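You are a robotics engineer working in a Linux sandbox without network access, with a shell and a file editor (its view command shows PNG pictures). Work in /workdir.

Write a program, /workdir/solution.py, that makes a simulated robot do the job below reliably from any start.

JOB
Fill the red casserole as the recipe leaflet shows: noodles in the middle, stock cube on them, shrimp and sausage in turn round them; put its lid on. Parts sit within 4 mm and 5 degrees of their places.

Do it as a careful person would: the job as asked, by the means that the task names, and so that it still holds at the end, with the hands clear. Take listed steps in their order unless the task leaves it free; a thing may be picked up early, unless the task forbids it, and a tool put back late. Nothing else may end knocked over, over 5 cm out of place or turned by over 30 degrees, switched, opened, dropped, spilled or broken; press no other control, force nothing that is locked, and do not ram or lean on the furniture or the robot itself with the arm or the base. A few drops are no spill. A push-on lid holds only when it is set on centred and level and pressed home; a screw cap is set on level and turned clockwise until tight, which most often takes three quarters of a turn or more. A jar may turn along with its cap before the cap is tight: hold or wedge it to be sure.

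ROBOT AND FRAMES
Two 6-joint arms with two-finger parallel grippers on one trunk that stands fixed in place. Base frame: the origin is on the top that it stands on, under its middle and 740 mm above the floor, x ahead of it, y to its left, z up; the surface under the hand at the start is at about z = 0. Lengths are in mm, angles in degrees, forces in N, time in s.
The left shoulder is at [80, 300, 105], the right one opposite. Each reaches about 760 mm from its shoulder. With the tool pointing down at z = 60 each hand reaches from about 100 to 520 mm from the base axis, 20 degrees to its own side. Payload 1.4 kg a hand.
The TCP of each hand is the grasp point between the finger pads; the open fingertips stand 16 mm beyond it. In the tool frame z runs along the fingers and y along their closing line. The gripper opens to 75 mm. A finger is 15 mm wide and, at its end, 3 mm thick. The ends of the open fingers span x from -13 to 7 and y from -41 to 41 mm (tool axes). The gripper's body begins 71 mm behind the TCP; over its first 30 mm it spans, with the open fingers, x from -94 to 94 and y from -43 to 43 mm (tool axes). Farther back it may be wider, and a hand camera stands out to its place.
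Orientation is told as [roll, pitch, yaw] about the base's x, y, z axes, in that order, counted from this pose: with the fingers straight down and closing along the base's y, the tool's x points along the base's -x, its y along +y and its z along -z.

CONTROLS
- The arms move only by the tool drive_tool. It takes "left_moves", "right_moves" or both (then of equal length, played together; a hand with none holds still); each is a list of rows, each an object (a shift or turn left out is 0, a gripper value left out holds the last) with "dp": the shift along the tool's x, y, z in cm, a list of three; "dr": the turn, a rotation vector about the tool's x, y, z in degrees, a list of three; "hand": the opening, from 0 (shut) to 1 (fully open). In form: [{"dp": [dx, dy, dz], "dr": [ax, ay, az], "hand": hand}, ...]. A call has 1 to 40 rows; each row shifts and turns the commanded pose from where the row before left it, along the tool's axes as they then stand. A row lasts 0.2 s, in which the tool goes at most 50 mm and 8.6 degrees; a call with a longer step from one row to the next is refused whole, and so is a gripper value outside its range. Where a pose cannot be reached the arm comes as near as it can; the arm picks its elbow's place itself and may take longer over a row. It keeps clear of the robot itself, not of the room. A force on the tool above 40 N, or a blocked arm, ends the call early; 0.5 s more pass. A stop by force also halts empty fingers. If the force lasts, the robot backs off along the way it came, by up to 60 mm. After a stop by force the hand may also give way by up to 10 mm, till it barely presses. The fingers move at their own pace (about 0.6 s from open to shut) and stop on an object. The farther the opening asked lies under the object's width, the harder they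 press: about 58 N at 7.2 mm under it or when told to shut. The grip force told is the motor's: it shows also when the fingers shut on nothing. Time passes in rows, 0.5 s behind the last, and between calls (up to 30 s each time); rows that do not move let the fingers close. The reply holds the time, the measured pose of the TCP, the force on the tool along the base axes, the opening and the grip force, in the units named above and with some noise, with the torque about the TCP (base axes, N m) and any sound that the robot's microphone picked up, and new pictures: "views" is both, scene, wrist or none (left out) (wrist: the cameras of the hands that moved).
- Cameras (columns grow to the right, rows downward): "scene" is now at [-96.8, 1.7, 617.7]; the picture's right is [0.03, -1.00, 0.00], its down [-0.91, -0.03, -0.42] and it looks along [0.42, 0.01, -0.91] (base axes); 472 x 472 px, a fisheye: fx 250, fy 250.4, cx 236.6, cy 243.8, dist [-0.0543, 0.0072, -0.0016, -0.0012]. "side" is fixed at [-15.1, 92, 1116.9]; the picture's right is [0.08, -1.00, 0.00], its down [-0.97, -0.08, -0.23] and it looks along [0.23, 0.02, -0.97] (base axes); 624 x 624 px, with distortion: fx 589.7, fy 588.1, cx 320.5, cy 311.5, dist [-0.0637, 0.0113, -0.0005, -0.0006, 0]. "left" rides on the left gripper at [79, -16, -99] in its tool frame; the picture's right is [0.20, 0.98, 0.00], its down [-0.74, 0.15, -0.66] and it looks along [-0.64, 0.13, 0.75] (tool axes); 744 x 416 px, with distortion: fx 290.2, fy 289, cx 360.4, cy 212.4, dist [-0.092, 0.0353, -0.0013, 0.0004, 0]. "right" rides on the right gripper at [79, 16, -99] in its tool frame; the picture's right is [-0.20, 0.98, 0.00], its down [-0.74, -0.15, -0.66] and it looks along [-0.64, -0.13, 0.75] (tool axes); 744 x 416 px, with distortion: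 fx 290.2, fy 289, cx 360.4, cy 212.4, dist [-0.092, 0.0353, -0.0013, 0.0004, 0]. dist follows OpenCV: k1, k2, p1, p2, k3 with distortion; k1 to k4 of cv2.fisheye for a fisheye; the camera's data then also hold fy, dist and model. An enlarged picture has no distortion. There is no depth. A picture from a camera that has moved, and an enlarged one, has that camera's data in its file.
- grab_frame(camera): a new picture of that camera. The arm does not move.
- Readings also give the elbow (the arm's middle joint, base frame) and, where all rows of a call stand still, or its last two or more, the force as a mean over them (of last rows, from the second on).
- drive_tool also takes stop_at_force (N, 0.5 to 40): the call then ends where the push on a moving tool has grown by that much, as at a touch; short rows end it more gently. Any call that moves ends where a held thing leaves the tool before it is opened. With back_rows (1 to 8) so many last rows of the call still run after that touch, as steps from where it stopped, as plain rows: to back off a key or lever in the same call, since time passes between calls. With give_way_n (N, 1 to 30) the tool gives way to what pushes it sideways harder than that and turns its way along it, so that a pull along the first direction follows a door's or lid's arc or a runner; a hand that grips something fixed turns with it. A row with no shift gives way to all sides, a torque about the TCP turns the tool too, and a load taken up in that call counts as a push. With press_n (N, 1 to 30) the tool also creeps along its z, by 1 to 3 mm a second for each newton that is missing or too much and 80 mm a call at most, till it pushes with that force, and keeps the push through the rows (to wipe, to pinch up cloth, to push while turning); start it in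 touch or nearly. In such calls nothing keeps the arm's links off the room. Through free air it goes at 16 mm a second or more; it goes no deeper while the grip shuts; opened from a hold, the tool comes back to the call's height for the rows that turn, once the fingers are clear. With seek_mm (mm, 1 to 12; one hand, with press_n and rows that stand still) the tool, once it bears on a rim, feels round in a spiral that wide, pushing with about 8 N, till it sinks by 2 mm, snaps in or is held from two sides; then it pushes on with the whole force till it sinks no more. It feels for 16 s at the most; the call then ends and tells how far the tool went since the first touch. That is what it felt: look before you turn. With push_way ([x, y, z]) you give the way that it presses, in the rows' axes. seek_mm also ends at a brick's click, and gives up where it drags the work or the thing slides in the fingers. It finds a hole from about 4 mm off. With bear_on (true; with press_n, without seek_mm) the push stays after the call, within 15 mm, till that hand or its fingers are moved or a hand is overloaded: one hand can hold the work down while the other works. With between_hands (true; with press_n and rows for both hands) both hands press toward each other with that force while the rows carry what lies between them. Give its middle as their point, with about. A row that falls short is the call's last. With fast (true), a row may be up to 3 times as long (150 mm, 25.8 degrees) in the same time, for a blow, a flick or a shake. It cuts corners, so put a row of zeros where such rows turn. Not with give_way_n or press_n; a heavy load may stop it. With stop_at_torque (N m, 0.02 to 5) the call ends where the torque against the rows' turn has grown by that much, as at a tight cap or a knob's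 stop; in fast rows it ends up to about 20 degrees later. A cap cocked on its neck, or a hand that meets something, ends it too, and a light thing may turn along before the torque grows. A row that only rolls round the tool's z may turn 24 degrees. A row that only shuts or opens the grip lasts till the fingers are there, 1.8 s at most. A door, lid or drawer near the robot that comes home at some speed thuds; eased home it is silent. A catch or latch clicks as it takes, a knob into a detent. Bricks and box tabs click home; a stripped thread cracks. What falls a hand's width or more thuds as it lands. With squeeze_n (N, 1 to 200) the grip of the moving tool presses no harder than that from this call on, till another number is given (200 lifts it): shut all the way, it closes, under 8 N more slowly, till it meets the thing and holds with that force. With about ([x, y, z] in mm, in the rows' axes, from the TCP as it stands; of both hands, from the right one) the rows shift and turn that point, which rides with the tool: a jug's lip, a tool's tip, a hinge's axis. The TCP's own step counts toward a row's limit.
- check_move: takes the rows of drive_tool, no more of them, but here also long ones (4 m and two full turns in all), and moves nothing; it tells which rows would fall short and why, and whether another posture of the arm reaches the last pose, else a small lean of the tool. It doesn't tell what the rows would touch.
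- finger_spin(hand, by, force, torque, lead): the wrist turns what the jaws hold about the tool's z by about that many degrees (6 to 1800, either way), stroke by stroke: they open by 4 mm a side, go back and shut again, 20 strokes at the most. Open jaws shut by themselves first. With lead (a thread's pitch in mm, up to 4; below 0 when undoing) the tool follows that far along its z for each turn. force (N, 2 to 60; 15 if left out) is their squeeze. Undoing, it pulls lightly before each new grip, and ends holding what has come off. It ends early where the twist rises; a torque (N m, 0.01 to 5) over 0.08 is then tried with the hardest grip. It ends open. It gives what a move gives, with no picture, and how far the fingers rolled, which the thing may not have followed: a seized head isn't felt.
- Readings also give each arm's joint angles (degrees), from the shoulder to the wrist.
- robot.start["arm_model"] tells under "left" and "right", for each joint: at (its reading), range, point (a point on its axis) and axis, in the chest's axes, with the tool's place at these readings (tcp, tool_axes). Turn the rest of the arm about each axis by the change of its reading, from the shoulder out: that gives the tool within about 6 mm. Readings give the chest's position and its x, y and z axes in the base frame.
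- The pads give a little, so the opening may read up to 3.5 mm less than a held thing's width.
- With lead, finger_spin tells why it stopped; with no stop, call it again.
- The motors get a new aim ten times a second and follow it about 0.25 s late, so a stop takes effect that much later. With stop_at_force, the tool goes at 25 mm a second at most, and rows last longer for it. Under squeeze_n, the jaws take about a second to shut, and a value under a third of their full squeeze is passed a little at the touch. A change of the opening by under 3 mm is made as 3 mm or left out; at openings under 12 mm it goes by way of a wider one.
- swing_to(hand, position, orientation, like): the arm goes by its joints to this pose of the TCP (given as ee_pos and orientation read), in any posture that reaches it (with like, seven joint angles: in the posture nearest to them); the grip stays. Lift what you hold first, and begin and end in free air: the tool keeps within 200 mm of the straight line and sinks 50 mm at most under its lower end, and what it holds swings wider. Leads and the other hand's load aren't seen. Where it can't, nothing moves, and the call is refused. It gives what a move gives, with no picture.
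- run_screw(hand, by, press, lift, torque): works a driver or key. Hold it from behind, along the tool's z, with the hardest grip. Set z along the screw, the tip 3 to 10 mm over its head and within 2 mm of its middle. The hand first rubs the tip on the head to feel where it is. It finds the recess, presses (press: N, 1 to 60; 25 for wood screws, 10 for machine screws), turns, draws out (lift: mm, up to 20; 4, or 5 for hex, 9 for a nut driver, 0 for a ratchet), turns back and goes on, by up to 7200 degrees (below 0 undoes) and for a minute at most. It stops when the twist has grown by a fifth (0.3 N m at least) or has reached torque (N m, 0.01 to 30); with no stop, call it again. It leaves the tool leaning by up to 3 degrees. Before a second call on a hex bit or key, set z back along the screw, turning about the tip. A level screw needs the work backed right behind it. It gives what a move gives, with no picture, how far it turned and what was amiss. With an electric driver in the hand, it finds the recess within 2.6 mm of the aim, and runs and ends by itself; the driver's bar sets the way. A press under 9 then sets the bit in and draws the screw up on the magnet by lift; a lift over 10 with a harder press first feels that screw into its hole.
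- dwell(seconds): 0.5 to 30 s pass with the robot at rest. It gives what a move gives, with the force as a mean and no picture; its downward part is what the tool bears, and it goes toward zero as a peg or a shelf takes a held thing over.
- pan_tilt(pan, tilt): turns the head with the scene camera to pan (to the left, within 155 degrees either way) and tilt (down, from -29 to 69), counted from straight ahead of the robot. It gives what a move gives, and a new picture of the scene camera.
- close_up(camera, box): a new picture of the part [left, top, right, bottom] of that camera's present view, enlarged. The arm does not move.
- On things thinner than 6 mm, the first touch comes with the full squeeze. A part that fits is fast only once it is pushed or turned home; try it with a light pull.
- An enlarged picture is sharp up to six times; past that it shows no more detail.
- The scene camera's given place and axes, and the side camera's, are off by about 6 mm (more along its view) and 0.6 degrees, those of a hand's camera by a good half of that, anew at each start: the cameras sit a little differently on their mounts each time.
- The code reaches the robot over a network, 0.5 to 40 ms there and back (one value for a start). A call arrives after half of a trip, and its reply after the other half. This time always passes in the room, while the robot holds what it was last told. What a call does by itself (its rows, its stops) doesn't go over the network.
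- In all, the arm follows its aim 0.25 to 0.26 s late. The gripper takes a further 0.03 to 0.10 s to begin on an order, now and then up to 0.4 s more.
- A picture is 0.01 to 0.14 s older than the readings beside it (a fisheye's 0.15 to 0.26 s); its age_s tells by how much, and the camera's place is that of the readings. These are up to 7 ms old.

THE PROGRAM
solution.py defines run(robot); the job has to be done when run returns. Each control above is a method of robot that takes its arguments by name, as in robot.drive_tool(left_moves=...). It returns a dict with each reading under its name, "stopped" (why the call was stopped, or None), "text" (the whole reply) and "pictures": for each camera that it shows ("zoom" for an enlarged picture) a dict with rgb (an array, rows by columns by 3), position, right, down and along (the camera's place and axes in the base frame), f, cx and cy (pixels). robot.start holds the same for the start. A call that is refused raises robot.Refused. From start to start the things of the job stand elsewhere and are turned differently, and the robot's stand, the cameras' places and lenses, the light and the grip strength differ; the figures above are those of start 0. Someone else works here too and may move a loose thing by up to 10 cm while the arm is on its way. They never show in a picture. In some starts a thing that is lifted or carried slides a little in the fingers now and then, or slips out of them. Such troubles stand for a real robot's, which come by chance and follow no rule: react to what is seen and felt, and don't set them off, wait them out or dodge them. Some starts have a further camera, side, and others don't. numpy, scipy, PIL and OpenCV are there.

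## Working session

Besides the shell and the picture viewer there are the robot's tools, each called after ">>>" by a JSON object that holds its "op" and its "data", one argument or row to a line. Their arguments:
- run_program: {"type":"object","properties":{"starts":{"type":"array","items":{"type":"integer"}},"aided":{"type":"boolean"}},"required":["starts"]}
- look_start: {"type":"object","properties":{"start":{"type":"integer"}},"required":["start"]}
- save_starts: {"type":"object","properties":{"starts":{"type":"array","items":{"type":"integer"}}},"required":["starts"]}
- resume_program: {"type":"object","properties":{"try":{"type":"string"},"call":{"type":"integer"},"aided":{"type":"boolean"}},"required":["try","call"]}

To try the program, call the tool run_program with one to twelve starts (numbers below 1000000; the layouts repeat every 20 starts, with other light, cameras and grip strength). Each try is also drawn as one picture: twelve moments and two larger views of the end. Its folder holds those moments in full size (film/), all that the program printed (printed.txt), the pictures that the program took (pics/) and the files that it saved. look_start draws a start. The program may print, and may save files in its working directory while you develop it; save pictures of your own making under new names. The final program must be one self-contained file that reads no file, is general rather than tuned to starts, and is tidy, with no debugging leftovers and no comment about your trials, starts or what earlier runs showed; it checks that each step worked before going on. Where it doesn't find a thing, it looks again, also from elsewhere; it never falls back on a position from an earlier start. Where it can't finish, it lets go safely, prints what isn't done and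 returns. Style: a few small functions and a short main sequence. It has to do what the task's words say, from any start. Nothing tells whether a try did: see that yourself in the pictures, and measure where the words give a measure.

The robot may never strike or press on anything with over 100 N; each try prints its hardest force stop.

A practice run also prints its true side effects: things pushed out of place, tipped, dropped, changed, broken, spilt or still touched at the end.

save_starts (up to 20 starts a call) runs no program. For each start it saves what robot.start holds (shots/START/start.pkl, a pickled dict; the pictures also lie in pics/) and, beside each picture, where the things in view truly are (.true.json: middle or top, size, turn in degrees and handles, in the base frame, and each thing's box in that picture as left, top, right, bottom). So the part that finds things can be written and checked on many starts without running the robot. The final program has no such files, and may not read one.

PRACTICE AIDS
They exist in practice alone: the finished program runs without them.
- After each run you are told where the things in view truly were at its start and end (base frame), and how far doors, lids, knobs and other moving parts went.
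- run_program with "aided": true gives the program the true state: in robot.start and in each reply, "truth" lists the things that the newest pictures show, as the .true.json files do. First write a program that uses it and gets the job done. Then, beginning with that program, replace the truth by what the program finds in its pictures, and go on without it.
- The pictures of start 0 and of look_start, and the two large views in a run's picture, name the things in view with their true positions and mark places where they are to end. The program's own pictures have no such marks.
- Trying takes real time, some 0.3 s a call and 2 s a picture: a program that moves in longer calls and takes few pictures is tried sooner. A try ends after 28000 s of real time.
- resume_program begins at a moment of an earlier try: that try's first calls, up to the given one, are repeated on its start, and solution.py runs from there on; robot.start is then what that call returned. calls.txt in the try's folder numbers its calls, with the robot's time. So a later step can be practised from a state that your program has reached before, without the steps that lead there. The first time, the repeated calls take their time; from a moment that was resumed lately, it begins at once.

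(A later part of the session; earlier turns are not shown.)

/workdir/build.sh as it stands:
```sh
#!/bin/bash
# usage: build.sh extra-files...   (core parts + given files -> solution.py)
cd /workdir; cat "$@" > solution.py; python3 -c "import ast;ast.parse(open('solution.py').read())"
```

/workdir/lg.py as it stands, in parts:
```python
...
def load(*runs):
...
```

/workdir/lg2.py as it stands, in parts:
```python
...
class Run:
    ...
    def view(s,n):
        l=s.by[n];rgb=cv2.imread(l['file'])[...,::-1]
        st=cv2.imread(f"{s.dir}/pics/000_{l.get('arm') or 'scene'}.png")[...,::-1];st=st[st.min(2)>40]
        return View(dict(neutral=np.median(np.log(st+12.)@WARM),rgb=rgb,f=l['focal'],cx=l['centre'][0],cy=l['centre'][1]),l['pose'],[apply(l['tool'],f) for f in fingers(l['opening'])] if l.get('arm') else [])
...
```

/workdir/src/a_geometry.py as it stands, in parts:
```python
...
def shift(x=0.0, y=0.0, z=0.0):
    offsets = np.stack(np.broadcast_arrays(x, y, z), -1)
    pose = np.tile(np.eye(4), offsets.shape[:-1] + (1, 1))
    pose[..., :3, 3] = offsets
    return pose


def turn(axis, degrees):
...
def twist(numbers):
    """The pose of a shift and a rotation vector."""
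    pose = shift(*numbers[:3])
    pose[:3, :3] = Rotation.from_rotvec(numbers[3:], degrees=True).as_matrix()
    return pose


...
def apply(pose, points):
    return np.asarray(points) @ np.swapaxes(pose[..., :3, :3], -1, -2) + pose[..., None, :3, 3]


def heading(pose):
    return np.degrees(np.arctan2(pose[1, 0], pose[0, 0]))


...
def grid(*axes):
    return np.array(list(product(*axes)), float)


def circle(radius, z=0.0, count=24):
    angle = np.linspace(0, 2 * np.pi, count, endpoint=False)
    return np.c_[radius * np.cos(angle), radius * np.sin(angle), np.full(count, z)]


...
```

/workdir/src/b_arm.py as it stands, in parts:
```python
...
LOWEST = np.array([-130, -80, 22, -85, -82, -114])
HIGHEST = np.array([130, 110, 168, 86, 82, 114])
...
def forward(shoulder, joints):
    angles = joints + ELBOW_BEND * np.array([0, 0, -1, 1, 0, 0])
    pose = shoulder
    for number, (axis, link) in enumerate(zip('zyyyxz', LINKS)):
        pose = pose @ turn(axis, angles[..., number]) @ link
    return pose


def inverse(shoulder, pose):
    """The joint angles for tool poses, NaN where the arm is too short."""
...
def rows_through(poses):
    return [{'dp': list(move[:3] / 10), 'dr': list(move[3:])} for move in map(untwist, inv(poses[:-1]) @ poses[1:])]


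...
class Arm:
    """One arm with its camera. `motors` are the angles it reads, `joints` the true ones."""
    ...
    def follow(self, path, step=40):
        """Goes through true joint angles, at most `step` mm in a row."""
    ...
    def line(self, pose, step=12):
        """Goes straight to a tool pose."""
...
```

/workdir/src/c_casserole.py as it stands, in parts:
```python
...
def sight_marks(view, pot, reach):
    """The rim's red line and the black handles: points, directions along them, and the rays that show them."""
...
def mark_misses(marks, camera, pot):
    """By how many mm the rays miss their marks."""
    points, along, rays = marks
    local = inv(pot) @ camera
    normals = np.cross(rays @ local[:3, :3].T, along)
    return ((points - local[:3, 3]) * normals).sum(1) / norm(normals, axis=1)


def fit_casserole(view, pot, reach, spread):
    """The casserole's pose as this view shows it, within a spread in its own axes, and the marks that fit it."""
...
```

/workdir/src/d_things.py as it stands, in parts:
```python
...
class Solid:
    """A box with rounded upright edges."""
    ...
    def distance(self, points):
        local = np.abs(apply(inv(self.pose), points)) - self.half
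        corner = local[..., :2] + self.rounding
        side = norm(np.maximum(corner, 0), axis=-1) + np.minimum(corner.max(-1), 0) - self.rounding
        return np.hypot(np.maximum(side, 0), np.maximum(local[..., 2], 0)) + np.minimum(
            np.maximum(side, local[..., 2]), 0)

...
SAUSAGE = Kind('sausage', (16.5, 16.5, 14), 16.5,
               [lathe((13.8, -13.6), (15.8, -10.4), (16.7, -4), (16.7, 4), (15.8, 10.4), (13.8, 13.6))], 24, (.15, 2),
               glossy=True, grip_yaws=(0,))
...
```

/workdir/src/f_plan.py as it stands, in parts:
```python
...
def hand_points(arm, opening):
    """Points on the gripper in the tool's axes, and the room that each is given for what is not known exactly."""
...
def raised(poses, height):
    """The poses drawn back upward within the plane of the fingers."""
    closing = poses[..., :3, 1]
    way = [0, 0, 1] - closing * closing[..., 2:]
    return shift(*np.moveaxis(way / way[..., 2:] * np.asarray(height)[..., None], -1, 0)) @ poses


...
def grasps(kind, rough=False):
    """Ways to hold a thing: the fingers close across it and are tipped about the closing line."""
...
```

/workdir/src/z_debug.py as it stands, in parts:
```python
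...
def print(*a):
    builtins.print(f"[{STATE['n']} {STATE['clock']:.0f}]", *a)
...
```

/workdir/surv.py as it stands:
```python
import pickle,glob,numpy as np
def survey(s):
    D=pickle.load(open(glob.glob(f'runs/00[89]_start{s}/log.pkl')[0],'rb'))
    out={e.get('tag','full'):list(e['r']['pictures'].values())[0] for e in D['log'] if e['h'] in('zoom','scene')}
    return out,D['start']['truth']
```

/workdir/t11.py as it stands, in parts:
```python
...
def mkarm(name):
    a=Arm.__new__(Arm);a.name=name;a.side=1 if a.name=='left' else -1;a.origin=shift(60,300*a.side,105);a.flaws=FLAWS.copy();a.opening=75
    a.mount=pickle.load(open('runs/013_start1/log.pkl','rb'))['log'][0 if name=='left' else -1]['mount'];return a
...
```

View /workdir/v/a.png

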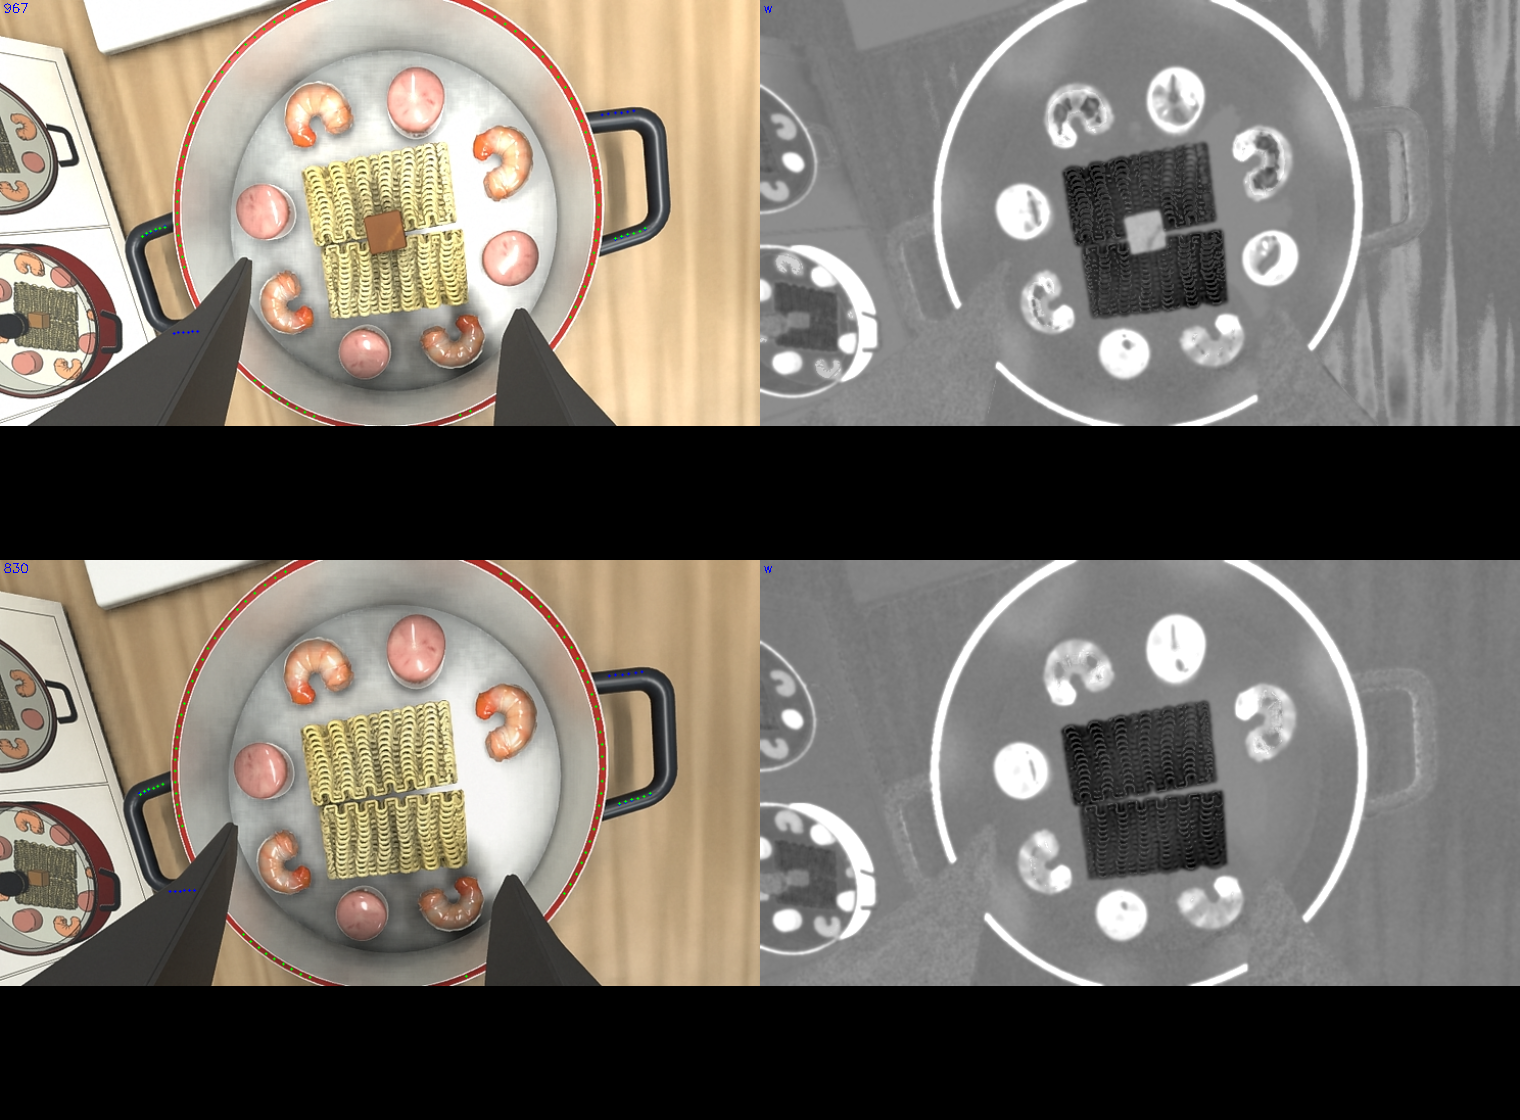

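```bash
cd /workdir && cat > t30.py <<'E'
from lg2 import *
data=[]
for name in('019_start0','019_start1','019_start2'):
    R=Run(name);seen=0
    for l in R.log:
        if l['pot'] is None: continue
        if 'calibrate' in l['by'] and False: continue
        if l.get('arm') and ('inspect' in l['by'] and seen<6 or 'set_down' in l['by'] and l['at'] is None) or (not l.get('arm') and 'find_casserole' in l['by'] and l['n']<120):
            seen+='inspect' in l['by']
            v=R.view(l['n']);pot,m=fit_casserole(v,l['pot'],6,[3,3,2,.3,.3,.3]);m=sight_marks(v,pot,4)
            if (norm(m[0][:,:2],axis=1)>112).sum()>9: data.append((name,l.get('arm'),v.pose,pot,m))
print(len(data))
from scipy.sparse import lil_matrix
def res(x):
    out=[]
    for i,(n,a,cam,pot,m) in enumerate(data):
        m=m.copy();h=norm(m[0][:,:2],axis=1)>112;p=m[0][h];p[:,0]=np.sign(p[:,0])*(x[0]+x[1]*(np.abs(p[:,1])-127));p[:,2]=x[2];m[0][h]=p
        c=x[3+6*i:9+6*i];out+=[mark_misses(m,cam,pot@twist(c))/.3,c/[3,3,2,.3,.3,1]]
    return np.concatenate(out)
r=least_squares(res,np.r_[30,-.1,56,np.zeros(6*len(data))],loss='soft_l1');np.set_printoptions(precision=2);print(r.x[:3])
for i,d in enumerate(data): print(d[0][-1],d[1],(d[2]-d[3])[:3,3].round(),round(heading(d[3]@twist(r.x[3+6*i:9+6*i])),2),end=' | ')
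E
python3 t30.py; python3 - <<'E'
import json,glob,numpy as np
for s in range(20):
    f=glob.glob(f'/workdir/shots/{s}/**/*.true.json',recursive=True);A={}
    for g in f:
        T=json.load(open(g));T=T if isinstance(T,list) else T.get('things',T)
        for t in T: A[t['name'],tuple(t['centre'])]=t
    for t in A.values():
        c=np.array(t['centre'][:2]);d=[np.linalg.norm(c-b) for b in((60,-300),(60,300),(0,0))]
        if t['name'] in('boiled shrimp','smoked sausage chunk','half noodle block','stock cube') and (min(d[:2])<200 or d[2]<160): print(s,t['name'],t['centre'],t['yaw'],t['tilt'],np.round(d))
E
grep -n "" runs/019_start1/printed.txt | tail -42 | cut -c1-170
```

```text
45
[28.92 -0.15 53.95]
0 None [-350. -157.  625.] -90.13 | 0 None [-350. -157.  625.] -90.13 | 0 None [-350. -157.  625.] -90.13 | 0 right [-37. -79. 321.] -89.0 | 0 None [-350. -157.  625.] -90.1 | 0 None [-350. -157.  625.] -90.1 | 0 right [-36. -77. 314.] -89.05 | 0 right [-40. -74. 315.] -89.03 | 0 right [-39. -73. 319.] -89.11 | 0 left [-147.  -57.  219.] -89.62 | 0 right [-40. -75. 318.] -89.01 | 0 left [-55. 147. 223.] -89.75 | 0 right [-35. -79. 317.] -89.05 | 0 left [-57. 148. 224.] -89.72 | 0 right [  16. -167.  217.] -88.76 | 0 left [-149.  -57.  223.] -89.7 | 0 right [ -74. -151.  215.] -88.64 | 0 left [-154.   10.  226.] -89.63 | 1 None [-340.  -98.  625.] -92.18 | 1 None [-340.  -98.  625.] -92.18 | 1 None [-340.  -98.  625.] -92.19 | 1 right [-36. -75. 320.] -91.79 | 1 left [-61.  60. 319.] -91.75 | 1 left [-61.  61. 317.] -91.76 | 1 left [-60.  61. 317.] -91.78 | 1 left [-61.  61. 317.] -91.77 | 1 left [-61.  60. 317.] -91.78 | 1 left [-55. 152. 223.] -91.93 | 1 right [  14. -158.  218.] -91.79 | 1 left [-150.  -48.  220.] -91.76 | 1 right [ -54. -150.  215.] -92.32 | 1 right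 [ -44. -153.  219.] -92.35 | 2 None [-467. -154.  628.] -89.9 | 2 None [-467. -154.  628.] -89.91 | 2 None [-467. -154.  628.] -89.91 | 2 left [-28.  12. 331.] -89.1 | 2 left [-27.  13. 329.] -89.06 | 2 left [-29.  13. 330.] -89.08 | 2 left [-26.  14. 326.] -89.03 | 2 left [-27.  13. 328.] -89.03 | 2 left [-27.  14. 329.] -89.06 | 2 left [-57. 142. 222.] -89.43 | 2 left [-142.  -60.  219.] -89.25 | 2 left [ 27. 148. 216.] -89.35 | 2 right [ -18. -124.  165.] -89.61 | 0 boiled shrimp [155.0, -26.0, 16.0] -69.0 0 [290. 340. 157.]
0 smoked sausage chunk [89.0, -162.0, 17.0] -84.0 90 [141. 463. 185.]
0 boiled shrimp [121.0, -96.0, 16.0] 137.0 0 [213. 401. 154.]
0 smoked sausage chunk [212.0, -174.0, 23.0] -115.0 0 [197. 498. 274.]
1 boiled shrimp [123.0, -67.0, 16.0] -131.0 0 [241. 372. 140.]
1 smoked sausage chunk [114.0, -202.0, 23.0] -20.0 0 [112. 505. 232.]
1 boiled shrimp [150.0, -149.0, 16.0] 8.0 0 [176. 458. 211.]
1 smoked sausage chunk [210.0, -220.0, 23.0] -42.0 0 [170. 541. 304.]
3 boiled shrimp [120.0, -128.0, 14.0] -79.0 31 [182. 432. 175.]
3 smoked sausage chunk [151.0, -282.0, 23.0] 28.0 0 [ 93. 589. 320.]
3 boiled shrimp [129.0, -199.0, 16.0] -64.0 0 [122. 504. 237.]
3 smoked sausage chunk [224.0, -265.0, 23.0] -40.0 0 [168. 588. 347.]
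3 smoked sausage chunk [214.0, -203.0, 23.0] 36.0 0 [182. 526. 295.]
4 boiled shrimp [213.0, -189.0, 12.0] -2.0 20 [189. 512. 285.]
5 smoked sausage chunk [163.0, -202.0, 18.0] 8.0 25 [142. 512. 260.]
7 smoked sausage chunk [209.0, -192.0, 17.0] -158.0 17 [184. 514. 284.]
8 smoked sausage chunk [110.0, -167.0, 18.0] -107.0 23 [142. 470. 200.]
8 stock cube [217.0, -192.0, 19.0] -88.0 0 [191. 516. 290.]
10 boiled shrimp [190.0, -168.0, 16.0] 112.0 0 [185. 486. 254.]
10 boiled shrimp [211.0, -247.0, 16.0] 12.0 0 [160. 567. 325.]
11 smoked sausage chunk [255.0, -265.0, 19.0] -86.0 69 [198. 598. 368.]
14 boiled shrimp [165.0, -205.0, 11.0] 83.0 24 [142. 516. 263.]
14 smoked sausage chunk [161.0, -289.0, 18.0] 154.0 25 [102. 598. 331.]
14 smoked sausage chunk [258.0, -275.0, 23.0] 10.0 0 [200. 608. 377.]
15 smoked sausage chunk [198.0, -222.0, 23.0] -87.0 0 [159. 540. 297.]
16 smoked sausage chunk [212.0, -179.0, 18.0] 70.0 28 [194. 503. 277.]
18 smoked sausage chunk [201.0, -281.0, 17.0] -4.0 90 [142. 598. 345.]
18 boiled shrimp [220.0, -195.0, 13.0] 94.0 45 [191. 520. 294.]
19 smoked sausage chunk [141.0, -213.0, 17.0] 174.0 90 [119. 519. 255.]
19 smoked sausage chunk [213.0, -214.0, 19.0] -11.0 71 [176. 536. 302.]
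236:[909 1370]   ring [ 1.  -0.2  0.4 -0.1 -0.2 -0. ] 91 [ 1.1 -0.2  0.6 -0.1 -0.5 -0.1] 91
237:[914 1375] no0.73 no0.46 sh0.68 sh0.65 sh0.51 sh0.50 sa0.22 sa0.55 sa0.39
238:[914 1375]  move sausage [  96. -207.   17.] right 110 -> [210. -98.  26.] 0.0
239:[916 1381]   size sausage [ 2.  -1.7  2. ] 0.81
240:[918 1388]   not allowed
241:[920 1396]   not allowed
242:[922 1402]   not allowed
243:[924 1409]   not allowed
244:[926 1417]   not allowed
245:[926 1417] Looking again: the fingers have no room beside the sausage
246:[933 1426]   ring [-0.1  0.8  1.5  0.  -0.1  0.2] 94 [-0.1  0.8  1.5 -0.  -0.1  0.3] 94
247:[933 1426] no0.32 no0.56 sh0.66 sh0.66 sh0.51 sh0.52 sa0.53 sa0.55 sa0.19
248:[933 1426]  move sausage [  98. -209.   19.] left 63 -> [186. 130.  19.] 0.0
249:[935 1432]   size sausage [2.3 3.  2.5] 0.68
250:[937 1438]   not allowed
251:[939 1442]   not allowed
252:[941 1446]   not allowed
253:[943 1450]   not allowed
254:[945 1453]   not allowed
255:[945 1453] Looking again: the fingers have no room beside the sausage
256:[952 1465]   ring [-0.2  1.1  1.4  0.  -0.1  0.2] 95 [-0.2  1.1  1.4  0.  -0.1  0.2] 95
257:[952 1465] no0.30 no0.58 sh0.68 sh0.65 sh0.51 sh0.57 sa0.54 sa0.58 sa0.21
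258:[952 1465]  move sausage [ 100. -206.   21.] right 164 -> [390. -83.  27.] 64.0
259:[955 1474]   size sausage [ 1.2 -1.9 -2.6] 0.97
260:[957 1483]   not allowed
261:[959 1489]   not allowed
262:[961 1497]   not allowed
263:[963 1506]   not allowed
264:[974 1527]   hover sausage False [ -2.7   0.2  -2.1  -1.3 -31.8   6.5] tilt 32.0 q 0.84 cost 165 tool 29.0
265:[974 1527] Looking again: the fingers have no room beside the sausage
266:[982 1540]   ring [-0.4  0.8  1.2 -0.  -0.1  0.2] 91 [-0.4  0.8  1.3 -0.  -0.1  0.2] 91
267:[982 1540] no0.31 no0.58 sh0.76 sh0.69 sh0.51 sh0.56 sa0.53 sa0.50 sa0.21
268:[982 1540]  move sausage [  99. -208.   16.] right 264 -> [210. -98.  23.] 0.0
269:[986 1550]   size sausage [1.1 0.3 2.1] 0.77
270:[992 1565]   hover sausage False [ -1.6   1.    0.6 -10.2 -34.1  -5.8] tilt 36.0 q 0.82 cost 172 tool 29.0
271:[995 1575]   not allowed
272:[997 1579]   not allowed
273:[999 1582]   not allowed
274:[1001 1586]   not allowed
275:[1001 1586] Looking again: the fingers have no room beside the sausage
276:[1001 1586] Not done: the fingers have no room beside the sausage
277:[1002 1590] cpu 131 pot [256.   98.3   0. ] -91.73161292479944
```

```bash
cd /workdir && cat t11.py; cat > t31.py <<'E'
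from t11 import *
import re,collections
B=pickle.load(open('bound.pkl','rb'));D=pickle.load(open('runs/018_start1/log.pkl','rb'))
print(D[0]['text'][:600]);print(collections.Counter((d['arm'],d['target'],tuple(sorted(set(re.findall(r"would meet [a-z' ]+",d['text']))))) for d in D))
a=mkarm('right');pts,m=hand_points(a,75)
P=np.array([b[2] for b in B if b[0]=='right' and b[1]==(60,-300)]);W=apply(P,pts)-[60,-300,0]
def solids(x):
    return [Solid(shift(x[0],0,0),(x[1],x[2],x[3]))]+[Solid(shift(0,0,0),(r,r,h),r) for r,h in x[4:10].reshape(3,2)]
def res(x): return np.min([s.distance(W) for s in solids(x)],(0,2))-10
r=least_squares(res,[0,36,100,20,50,50,65,130,50,220],loss='soft_l1',f_scale=2);print(r.x,np.percentile(r.fun,[0,1,5,25,50,75,95,99,100]))
d=np.array([s.distance(W) for s in solids(r.x)]);print(np.bincount(d.min(2).argmin(0)))
for i in np.argsort(-np.abs(r.fun))[:25]:
    s,j=np.unravel_index(d[:,i].argmin(),d[:,i].shape);print(r.fun[i].round(),s,pts[j],W[i,j].round(),'tcp',(P[i][:3,3]-[60,-300,0]).round(),inverse(a.origin,P[i]).round())
E
python3 t31.py
```

```text
# offline planning on the surveyed scenes
from lg import *
from surv import survey
class Fake:
    def __init__(s,S): s.S=S;s.start=dict(pictures=dict(scene=S['full']));s.seq=['all','pot','all','near','far']
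    def pan_tilt(s,**k): return dict(pictures=dict(scene=s.S['full']))
    def close_up(s,**k): return dict(pictures=dict(zoom=s.S[s.seq.pop(0)]))
def mkarm(name):
    a=Arm.__new__(Arm);a.name=name;a.side=1 if a.name=='left' else -1;a.origin=shift(60,300*a.side,105);a.flaws=FLAWS.copy();a.opening=75
    a.mount=pickle.load(open('runs/013_start1/log.pkl','rb'))['log'][0 if name=='left' else -1]['mount'];return a
if __name__=='__main__':
  arms=[mkarm(n) for n in('left','right')]
  for s in map(int,sys.argv[1:]):
    S,T=survey(s);sc=Scene(Fake(S));sc.things=sc.scan(0,[]);out=[];t0=time.time()
    for t in sc.things:   # true postures
        m=min(T,key=lambda x:norm(x['centre'][:2]-t.middle[:2]))
        if t.kind.upright and m['tilt']<50: t.kind=t.kind.upright;t.pose=shift(*t.middle[:2],m['centre'][2])@turn('z',m['yaw'])
    limits={(k,n):.6 for k,p in RECIPE for n in range(len(p))}
    for i in range(22):
        step=open_step(sc,limits)
        if not step: break
        kind,numbers,spare=step;places=sc.pot@dict(RECIPE)[kind][numbers];real=places
        if kind is NOODLES and len(numbers)==1: places=shift(*(places[:,:3,3]-sc.pot[:3,3]).T*[[.38],[.38],[0]])@places
        try: m=choose_move(arms,arms,sc,spare,np.vstack(places[:,None]@alike(kind)))
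        except Trouble as e: out.append(f'FAIL {[x.middle.round() for x in spare]}');break
        ins=sc.inside(m.goal[:3,3]);out.append(f"{kind.name[:2]}{m.arm.name[0].upper()}{m.cost:.0f}"+('' if ins else f'>{slant(m.goal):.0f}'))
        m.thing.pose=m.goal
        if kind is NOODLES and ins and len(numbers)==1: m.thing.pose=real[0]
        if slant(m.goal)>40: m.thing.kind=kind;p=m.goal[:3,3];m.thing.pose=shift(*p[:2],sc.ground(p,kind)+kind.half[2])
    k=Thing(KNOB,sc.lid@shift(z=KNOB_Z))
    try: m=choose_move(arms,arms,sc,[k],sc.pot@shift(z=SEAT_Z+KNOB_Z)@alike(KNOB));out.append(f'lid{m.arm.name[0]}{m.cost:.0f}')
    except Trouble: out.append('LIDFAIL')
    print(s,' '.join(out),'t%.0f'%(time.time()-t0),flush=True)
right hand would fall short: row 3, 4, 5, 6, 7, 8, 9, 10, 11, 12, 13, 14, 15, 16, 17, 18, 19, 20, 21, 22, 23, 24, 25, 26, 27, 28, 29, 30, 31, 32, 33, 34, 35, 36, 37, 38, 39 (row 3: the arm would meet the robot's body; short by 6.0 mm and 0.0 degrees; no clear posture reaches the last pose from here)
Counter({('right', (60, -300), ("would meet the robot's body",)): 355, ('left', (60, -300), ("would meet the robot's body",)): 89, ('right', (60, -300), ()): 65, ('left', (60, -300), ('would meet the other arm',)): 57, ('right', (0, 0), ("would meet the robot's body",)): 56, ('left', (60, -300), ()): 14, ('right', (0, 0), ()): 14})
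[-1433.   1463.8   102.9    51.4    50.     50.     56.3   121.9    33.3   173.8] [-22.6 -16.6 -10.1  -3.3   0.    2.7   8.6  16.5 111.1]
[ 41   0 210  40]
111.0 0 [  7.  -40.5  16. ] [ 66. 219.  25.] tcp [ 32. 247.  32.] [ 82.  22. 105.  69.   5.  21.]
102.0 0 [ 7.  40.5 16. ] [ 19. 212.  75.] tcp [ 51. 241.  85.] [ 86.  16. 100.  79.   3. -32.]
-23.0 2 [ 102.2   10.9 -110.2] [42. 12. 37.] tcp [189.  45.  27.] [  5. -51. 164.  25. -11.  -5.]
-21.0 2 [  97.7   32.4 -110.2] [ 42. -18.  42.] tcp [172.  52.  11.] [  3. -41. 161.  30. -22. -31.]
-18.0 2 [  7.  -40.5  16. ] [46. 15. 21.] tcp [53. 58. 28.] [ 33. -13. 144.  66.   1.  30.]
17.0 3 [ 88.1   8.  -93.6] [ -4. -13. 201.] tcp [ 73.  64. 132.] [ 43. -43. 129.  80.  -1.  -7.]
16.0 2 [ 83.6  29.5 -93.6] [ 50.  61. 135.] tcp [110.  71.  22.] [ 49.   6. 132.  64.  11.  -6.]
-16.0 3 [  97.7   32.4 -110.2] [ 19.  19. 155.] tcp [114. 135. 143.] [ 42. -53. 137.  54. -13. -18.]
-16.0 3 [ 88.1   8.  -93.6] [-26.   8. 162.] tcp [  8. 122. 112.] [ 76. -50. 137.  68.  -6.   5.]
-16.0 2 [-43.5 -60.5 -59. ] [ 49. -14.  41.] tcp [131.  27.  17.] [-43. -34. 162.  54. -27.  62.]
15.0 3 [  97.7   32.4 -110.2] [ 39.  42. 181.] tcp [106.  47.  46.] [ 49.   2. 133.  70.  15.  -7.]
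15.0 2 [ 83.6  29.5 -93.6] [ 75.  22. 133.] tcp [119.   3.  13.] [ 15.  10. 133.  64.   8.  -8.]
-15.0 2 [   7.  -43. -100.] [33. 40. 99.] tcp [ 50. 107.  14.] [ 70. -54. 160.  52.  13.  38.]
-14.0 2 [  7.   60.5 -59. ] [52. -7. 59.] tcp [121. -12.  11.] [  8. -42. 157.  54.  -4. -65.]
-14.0 3 [  97.7   32.4 -110.2] [ 29.   7. 157.] tcp [102. 136. 132.] [ 38. -47. 136.  59. -22. -27.]
14.0 3 [  97.7   32.4 -110.2] [ 52.  23. 168.] tcp [127.  61.  43.] [ 19.  -7. 133.  64.  -9. -15.]
13.0 0 [-6.  40.5 16. ] [-25. 101.  74.] tcp [15. 96. 92.] [ 84. -15. 129.  80.   1.  -2.]
13.0 3 [ 102.2   10.9 -110.2] [ 24.  50. 169.] tcp [90. 53. 34.] [ 36.  -2. 136.  67.   6.   8.]
-11.0 2 [ 7.  40.5 16. ] [50. 23. 40.] tcp [93. 32. 48.] [ 52.  -4. 138.  72.  11. -29.]
-11.0 2 [  7.  -40.5  16. ] [32. 45. 10.] tcp [47. 84. 26.] [ 24. -11. 146.  63. -14.  24.]
-10.0 2 [  7.  -60.5 -59. ] [ 55. -11.  53.] tcp [130. -11.  13.] [ -1. -50. 159.  52.  16.  66.]
-10.0 2 [  97.7   32.4 -110.2] [ 41. -38.  45.] tcp [190. -30.  18.] [-26. -37. 158.  29. -27. -32.]
-10.0 3 [ 83.6  29.5 -93.6] [ 27.  19. 172.] tcp [ 74. 107.  91.] [ 52. -29. 133.  70.  -9. -22.]
-10.0 3 [ 102.2   10.9 -110.2] [ 28. -11. 174.] tcp [157.  33. 107.] [ 14. -36. 133.  62.  -1. -11.]
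10.0 2 [ 88.1   8.  -93.6] [ 73. -12. 132.] tcp [139. -29.  23.] [-15.  -2. 134.  59.  -3.  -2.]
```

```bash
cd /workdir && cat > x_self2.py <<'E'
import pickle
def run(robot):
    arms=[Arm(robot,'left'),Arm(robot,'right')];out=[];rng=np.random.default_rng(2)
    for a in arms: a.follow([a.parked*[0,1,1,1,1,1],a.parked])
    G=grasps(SAUSAGE)
    for a,count,j1 in ((arms[1],1100,None),(arms[0],400,-30),(arms[0],300,-110)):
        if j1: arms[1].follow([np.r_[j1,arms[1].parked[1:]]])
        a.follow([np.array([0,0,80,75,0,0.])]);a.follow([np.array([-70 if a.name=='left' else 30,20 if a.name=='left' else 0,70,75,0,0.])])
        here=forward(a.origin,a.aim);n=0
        while n<count:
            az=np.radians(rng.uniform(-5,90));r=rng.uniform(88,150)
            T=shift(60+r*np.cos(az),-300+r*np.sin(az),rng.uniform(10,26))@turn('z',rng.uniform(0,360))@G[rng.integers(len(G))].pose
            P=raised(np.array([T]*6),np.array([110,80,50,28,14,0.]));q=inverse(a.origin,P)
            if np.nan_to_num(np.minimum(q-LOWEST,HIGHEST-q).min(-1),nan=-9)[3:].min()<1: continue
            q=np.clip(np.nan_to_num(q),LOWEST,HIGHEST);P=forward(a.origin,np.vstack([a.aim,(a.aim+q[0])/2,q]));o=rng.choice([44,53])
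            rows=[{**row,'hand':o/75} for row in rows_through(P)]
            try: t=robot.check_move(**{a.name+'_moves':rows})['text']
            except robot.Refused as e: t='REFUSED '+str(e)
            out.append(dict(arm=a.name,j1=j1,P=P[1:],text=t,opening=o));n+=1
        a.follow([np.array([0,0,80,75,0,0.]),a.parked])
    pickle.dump(out,open('log.pkl','wb'));print(out[0]['text']);print(out[1]['text'])
E
./build.sh src/[a-f]_*.py x_self2.py
```

```text
(no output)
```

>>> {"op": "run_program", "data": {
  "starts": [1],
  "aided": true
}}

```text
start 1: the program ran to its end; ended at 53 s after 1813 calls; force stops 0; side effects: none; picture: runs/020_start1/film.png
truly, at the start (base frame, mm): red casserole middle [262.0, 102.0, 34.0], turned -92.0 degrees; boiled shrimp middle [123.0, -67.0, 16.0], turned -131.0 degrees; smoked sausage chunk middle [114.0, -202.0, 23.0], turned -20.0 degrees; boiled shrimp middle [150.0, -149.0, 16.0], turned 8.0 degrees; smoked sausage chunk middle [210.0, -220.0, 23.0], turned -42.0 degrees; boiled shrimp middle [214.0, -86.0, 16.0], turned 88.0 degrees; smoked sausage chunk middle [442.0, -235.0, 14.0], turned 156.0 degrees; boiled shrimp middle [210.0, -147.0, 16.0], turned -95.0 degrees; smoked sausage chunk middle [308.0, -213.0, 23.0], turned -177.0 degrees; half noodle block middle [293.0, -116.0, 21.0], turned -5.0 degrees; half noodle block middle [375.0, -118.0, 21.0], turned 1.0 degrees; stock cube middle [482.0, -177.0, 10.0], turned 177.0 degrees; casserole lid middle [307.0, 358.0, 29.0], turned -92.0 degrees; three-armed spreader middle [369.0, -335.0, 14.0], turned -90.0 degrees; green pepper square middle [277.0, -304.0, 11.0], turned -90.0 degrees; steel skewer middle [383.0, -457.0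, 70.0], turned -90.0 degrees
truly, at the end (base frame, mm): red casserole middle [262.0, 102.0, 34.0], turned -92.0 degrees; boiled shrimp middle [123.0, -67.0, 16.0], turned -131.0 degrees; smoked sausage chunk middle [114.0, -202.0, 23.0], turned -20.0 degrees; boiled shrimp middle [150.0, -149.0, 16.0], turned 8.0 degrees; smoked sausage chunk middle [210.0, -220.0, 23.0], turned -42.0 degrees; boiled shrimp middle [214.0, -86.0, 16.0], turned 88.0 degrees; smoked sausage chunk middle [442.0, -235.0, 14.0], turned 156.0 degrees; boiled shrimp middle [210.0, -147.0, 16.0], turned -95.0 degrees; smoked sausage chunk middle [308.0, -213.0, 23.0], turned -177.0 degrees; half noodle block middle [293.0, -116.0, 21.0], turned -5.0 degrees; half noodle block middle [375.0, -118.0, 21.0], turned 1.0 degrees; stock cube middle [482.0, -177.0, 10.0], turned 177.0 degrees; casserole lid middle [307.0, 358.0, 29.0], turned -92.0 degrees; pepper jar middle [231.0, 525.0, 40.0], turned -65.0 degrees; cayenne jar middle [151.0, 525.0, 40.0], turned -90.0 degrees; paprika jar middle [231.0, 600.0, 40.0], turned -115.0 degrees
right hand would fall short: row 3, 4, 5, 6, 7 (row 3: the arm would meet the robot's body; short by 16.0 mm and 0.0 degrees; no clear posture reaches the last pose from here)
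right hand would fall short: row 4, 5, 6, 7 (row 4: the arm would meet the robot's body; short by 6.0 mm and 0.0 degrees; no clear posture reaches the last pose from here)
```

```bash
cd /workdir && cat > t32.py <<'E'
from t11 import *
import re,collections
D=pickle.load(open('runs/020_start1/log.pkl','rb'))
for d in D:
    m=re.search(r"short: row ([\d, ]+) \(row (\d+): ([^;]+); short by ([\d.]+)",d['text']);d['first']=int(m[2]) if m else 9;d['why']=m[3] if m else '';d['short']=float(m[4]) if m else 0
    d['rows']=[int(x) for x in m[1].split(',')] if m else []
if __name__=='__main__':
  print(sorted(collections.Counter((d['arm'],d['j1'],d['why'][-22:],d['first']) for d in D).items(),key=str))
  import matplotlib;matplotlib.use('Agg');import matplotlib.pyplot as plt
  f,ax=plt.subplots(2,3,figsize=(16,10))
  for c,key in enumerate((('right',None),('left',-30),('left',-110))):
    S=[d for d in D if (d['arm'],d['j1'])==key];a=mkarm(key[0]);col=['g' if d['first']==9 else 'b' if 'other' in d['why'] else 'r' if 'body' in d['why'] else 'y' for d in S]
    P=np.array([d['P'][-1] for d in S]);ax[0,c].quiver(P[:,0,3],P[:,1,3],P[:,0,0],P[:,1,0],color=col,scale=40,width=.003);ax[0,c].set_aspect('equal');ax[0,c].grid()
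    r=norm(P[:,:2,3]-[60,-300],axis=1);rel=(np.degrees(np.arctan2(P[:,1,0],P[:,0,0])-np.arctan2(P[:,1,3]+300,P[:,0,3]-60)))%360
    ax[1,c].scatter(rel,r,c=col,s=12);ax[1,c].grid()
  plt.tight_layout();plt.savefig('v/a.png',dpi=90)
E
python3 t32.py
```

```text
[(('left', -110, " meet the robot's body", 5), 2), (('left', -110, '', 9), 29), (('left', -110, 'uld meet the other arm', 1), 129), (('left', -110, 'uld meet the other arm', 2), 60), (('left', -110, 'uld meet the other arm', 3), 38), (('left', -110, 'uld meet the other arm', 4), 30), (('left', -110, 'uld meet the other arm', 5), 12), (('left', -30, " meet the robot's body", 4), 4), (('left', -30, " meet the robot's body", 5), 68), (('left', -30, " meet the robot's body", 6), 17), (('left', -30, " meet the robot's body", 7), 14), (('left', -30, '', 9), 107), (('left', -30, 'uld meet the other arm', 2), 66), (('left', -30, 'uld meet the other arm', 3), 46), (('left', -30, 'uld meet the other arm', 4), 42), (('left', -30, 'uld meet the other arm', 5), 23), (('left', -30, 'uld meet the other arm', 6), 8), (('left', -30, 'uld meet the other arm', 7), 5), (('right', None, " meet the robot's body", 2), 69), (('right', None, " meet the robot's body", 3), 299), (('right', None, " meet the robot's body", 4), 238), (('right', None, " meet the robot's body", 5), 181), (('right', None, " meet the robot's body", 6), 46), (('right', None, " meet the robot's body", 7), 25), (('right', None, '', 9), 242)]Traceback (most recent call last):
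  File "/workdir/t32.py", line 9, in <module>
    import matplotlib;matplotlib.use('Agg');import matplotlib.pyplot as plt
    ^^^^^^^^^^^^^^^^^
ModuleNotFoundError: No module named 'matplotlib'
```

```bash
cd /workdir && cat > t33.py <<'E'
from t32 import *
im=np.full((900,1500,3),255,np.uint8)
for c,key in enumerate((('right',None),('left',-30),('left',-110))):
    S=[d for d in D if (d['arm'],d['j1'])==key]
    f=lambda p:tuple(np.int32([c*500+20+(p[0]-50)*2.7,460-(p[1]+320)*2.6]))
    cv2.rectangle(im,f((50,-200)),f((96,-320)),(0,0,0));cv2.circle(im,f((60,-300)),3,(0,0,0),-1)
    for r in(90,110,130,150): cv2.line(im,(c*500+40,int(880-(r-85)*6)),(c*500+470,int(880-(r-85)*6)),(200,200,200));cv2.putText(im,str(r),(c*500,int(880-(r-85)*6)),0,.4,(0,0,0))
    for g in(0,90,180,270,360): cv2.line(im,(int(c*500+40+g*1.2),480),(int(c*500+40+g*1.2),890),(200,200,200))
    for d in S:
        col=(0,160,0) if d['first']==9 else (255,0,0) if 'other' in d['why'] else (0,0,255) if d['first']<5 else (0,170,255);P=d['P'][-1]
        cv2.circle(im,f(P[:2,3]),2,col,-1);cv2.line(im,f(P[:2,3]),f(P[:2,3]+P[:2,0]*4),col)
        r=norm(P[:2,3]-[60,-300]);rel=(np.degrees(np.arctan2(P[1,0],P[0,0])-np.arctan2(P[1,3]+300,P[0,3]-60)))%360
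        cv2.circle(im,(int(c*500+40+rel*1.2),int(880-(r-85)*6)),3,col,-1)
cv2.imwrite('v/a.png',im)
E
python3 t33.py
```

```text
(no output)
```

View /workdir/v/a.png

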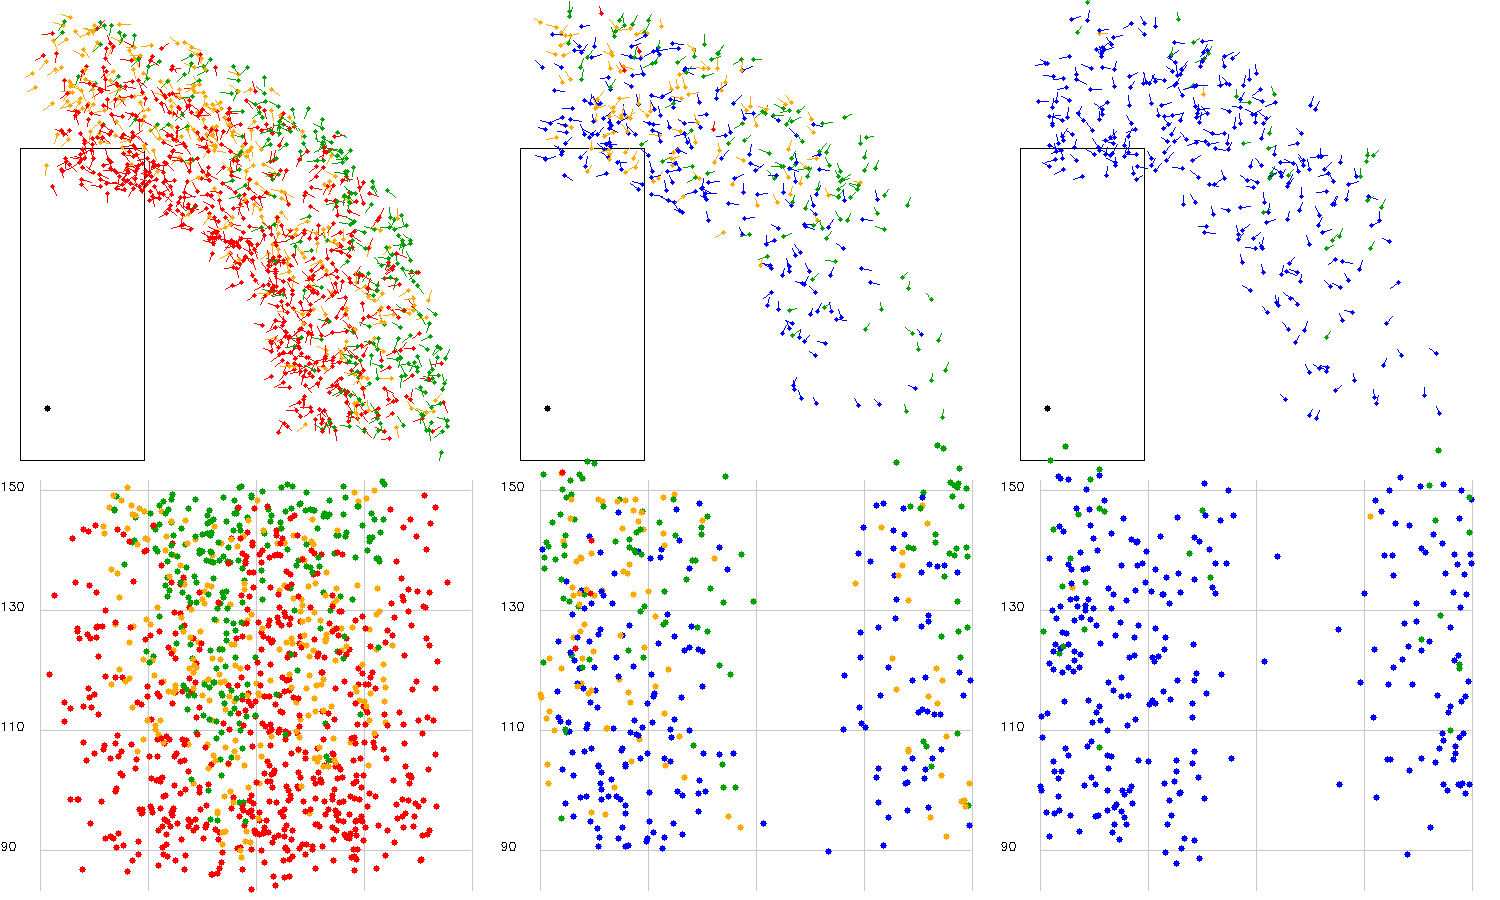

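```bash
cd /workdir && cat > t34.py <<'E'
from t32 import *
a=mkarm('right')
def labelled(key):
    X=[];Y=[];O=[]
    for d in D:
        if (d['arm'],d['j1'])==key:
            for k in range(1,7):
                if k+1<=d['first'] and (k+1==d['first'] or k+1>=d['first']-2 ) : X.append(d['P'][k]);Y.append(1 if k+1<d['first'] else -1);O.append(d['opening'])
    return np.array(X),np.array(Y),np.array(O)
X,Y,O=labelled(('right',None));Q=inverse(a.origin,X);print(len(X),(Y>0).mean())
H={o:hand_points(a,o)[0] for o in(44,53)};pts=H[44];n=len(pts)
grp=np.zeros(n,int);grp[:24]=1;grp[24]=2;grp[25:33]=3;grp[33:49]=4
W=np.array([apply(x,H[o]) for x,o in zip(X,O)])-[60,-300,0]
L=np.einsum('nij,npi->npj',turn('z',Q[:,0])[:,:3,:3],W)     # in J1 frame
U=np.einsum('nij,npi->npj',turn('y',Q[:,1])[:,:3,:3],L-[20,0,105])  # upper arm frame
def box(P,c,h,r=0): return Solid(shift(*c),h,r).distance(P)
def dist(x):
    m=np.r_[0,x[10:14]][grp]
    return np.array([box(W,(0,0,0),x[0:3]),box(W,(0,0,0),(x[3],x[3],x[4]),x[3]),box(L[...,[0,2,1]],(x[5],105,x[14]),(x[6],x[6],x[7]),x[6]),box(U,(0,0,130),(x[8],x[9],130),10)])-m
def res(x): return np.r_[np.sqrt(np.logaddexp(0,-Y*dist(x).min((0,2))/1.5)),(x-x0)/30]
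x0=np.array([45,108,65,50,80,20,50,55,35,40,0,0,0,0,0.])
r=least_squares(res,x0,max_nfev=30,diff_step=None);x=r.x;print(x);d=dist(x);f=d.min((0,2));print('acc',(f*Y>0).mean(),'allowed f',np.percentile(f[Y>0],[0,1,5,10]),'refused f',np.percentile(f[Y<0],[90,95,99,100]))
bad=Y<0;print(collections.Counter(zip(d.min(2).argmin(0)[bad].tolist(),grp[d.min(0).argmin(1)][bad].tolist())))
for i in np.argsort(f*Y)[:24]:
    s,j=np.unravel_index(d[:,i].argmin(),d[:,i].shape);print(Y[i],f[i].round(),s,pts[j].round(),L[i,j].round(),'tcp',(X[i][:3,3]-[60,-300,0]).round(),Q[i].round())
E
time python3 t34.py
```

```text
2379 0.639344262295082
[ 42.5 115.5  57.7  50.   80.   28.2  47.4  35.4  37.3  36.  -10.  -12.8  -3.4   0.    4.3]
acc 0.8713745271122321 allowed f [-11.2  -5.9  -2.1  -0. ] refused f [ 2.   4.2 10.4 46.9]
Counter({(2, 0): 466, (3, 3): 168, (0, 0): 152, (2, 3): 42, (2, 2): 14, (2, 1): 10, (0, 3): 3, (3, 0): 3})
-1 47.0 2 [ 7. 25. 16.] [115. -56. 112.] tcp [ 21. 155. 122.] [107.  -5. 118.  86.  13. -41.]
-1 45.0 2 [ 7. 25. 16.] [113. -56. 111.] tcp [ 17. 158. 121.] [109.  -4. 117.  86.  14. -43.]
-1 31.0 2 [ 7. 25. 16.] [106. -40. 109.] tcp [ 14. 144. 120.] [107.  -6. 119.  86.  11. -36.]
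-1 28.0 3 [ 102.   11. -110.] [ 73.   1. 253.] tcp [-13. 139. 119.] [107.  -4. 116.  86.   9.  -0.]
-1 15.0 0 [-6. 25. 16.] [108. -43.  73.] tcp [ 43. 139.  85.] [100.   1. 124.  81.  13. -41.]
-1 12.0 0 [ 7. 25. 16.] [86. -1. 37.] tcp [87. 73. 47.] [ 52. -10. 136.  69.  -0. -33.]
-1 12.0 2 [-87.  42. -52.] [ 35. -16. 164.] tcp [ 19. 146. 145.] [ 121.  -47.  133.   86.   19. -113.]
1 -11.0 2 [  7.  42. -52.] [ 51.  28. 131.] tcp [101.  29.  82.] [ -9. -41. 141.  77. -29. -67.]
1 -11.0 2 [  7. -42. -52.] [ 61. -20. 119.] tcp [101.  15.  78.] [ -1. -54. 145.  68.  -0.  21.]
-1 11.0 3 [ 84.  29. -94.] [ 54. -42. 144.] tcp [86. 61. 24.] [ 52.  -2. 138.  65.   3. -30.]
-1 11.0 3 [  98.   32. -110.] [ 73. -26. 196.] tcp [88. 71. 50.] [ 52.   5. 129.  75.   3. -22.]
1 -10.0 0 [ 7. 25. 16.] [87. 58. 12.] tcp [55. 77. 25.] [ 39.  -5. 141.  64.  -5.  15.]
1 -10.0 0 [  7. -25.  16.] [109.   0.  14.] tcp [ 12. 127.  29.] [ 73.  11. 128.  69.  -9.   0.]
-1 10.0 2 [  7. -45. -59.] [73. 50. 95.] tcp [115.  48.  30.] [ -9. -19. 146.  64.  -9.  71.]
-1 10.0 3 [ 102.   11. -110.] [ 59. -11. 164.] tcp [104.  98.  38.] [ 56.  -5. 133.  63.   9.  -5.]
-1 10.0 2 [-44.  45. -59.] [ 80.  47. 118.] tcp [104.  69.  39.] [  10.  -20.  143.   73.  -32. -103.]
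-1 10.0 2 [-31. -39. -44.] [ 79. -37. 126.] tcp [ 85. 102.  79.] [ 69. -36. 140.  78.  29. 109.]
1 -9.0 2 [  7.  39. -44.] [ 37.  30. 142.] tcp [ 85.  34. 107.] [ -1. -53. 138.  81. -24. -58.]
1 -9.0 2 [  7. -33. -28.] [ 66. -22.  98.] tcp [89. 37. 72.] [ 20. -43. 143.  70.   6.  29.]
-1 8.0 2 [  7. -45. -59.] [ 84.  26. 104.] tcp [132.  39.  54.] [ 12. -40. 146.  65.  11.  86.]
-1 8.0 3 [ 102.   11. -110.] [ 47.  -4. 168.] tcp [ 21. 147.  57.] [ 75. -15. 133.  63.  -8.  -9.]
1 -8.0 0 [  7. -25.  16.] [92.  4. 23.] tcp [ 21. 109.  37.] [ 65.   6. 131.  70.  -9.   0.]
1 -8.0 0 [  7. -25.  16.] [106.  10.   5.] tcp [ 18. 125.  23.] [ 66.  -8. 140.  59. -10.   8.]
1 -8.0 3 [ 88.   8. -94.] [-16.  24. 169.] tcp [ 98.  26. 111.] [  1. -50. 136.  74.  -7.   3.]
real	0m53.884s
user	0m52.196s
sys	0m2.734s
```

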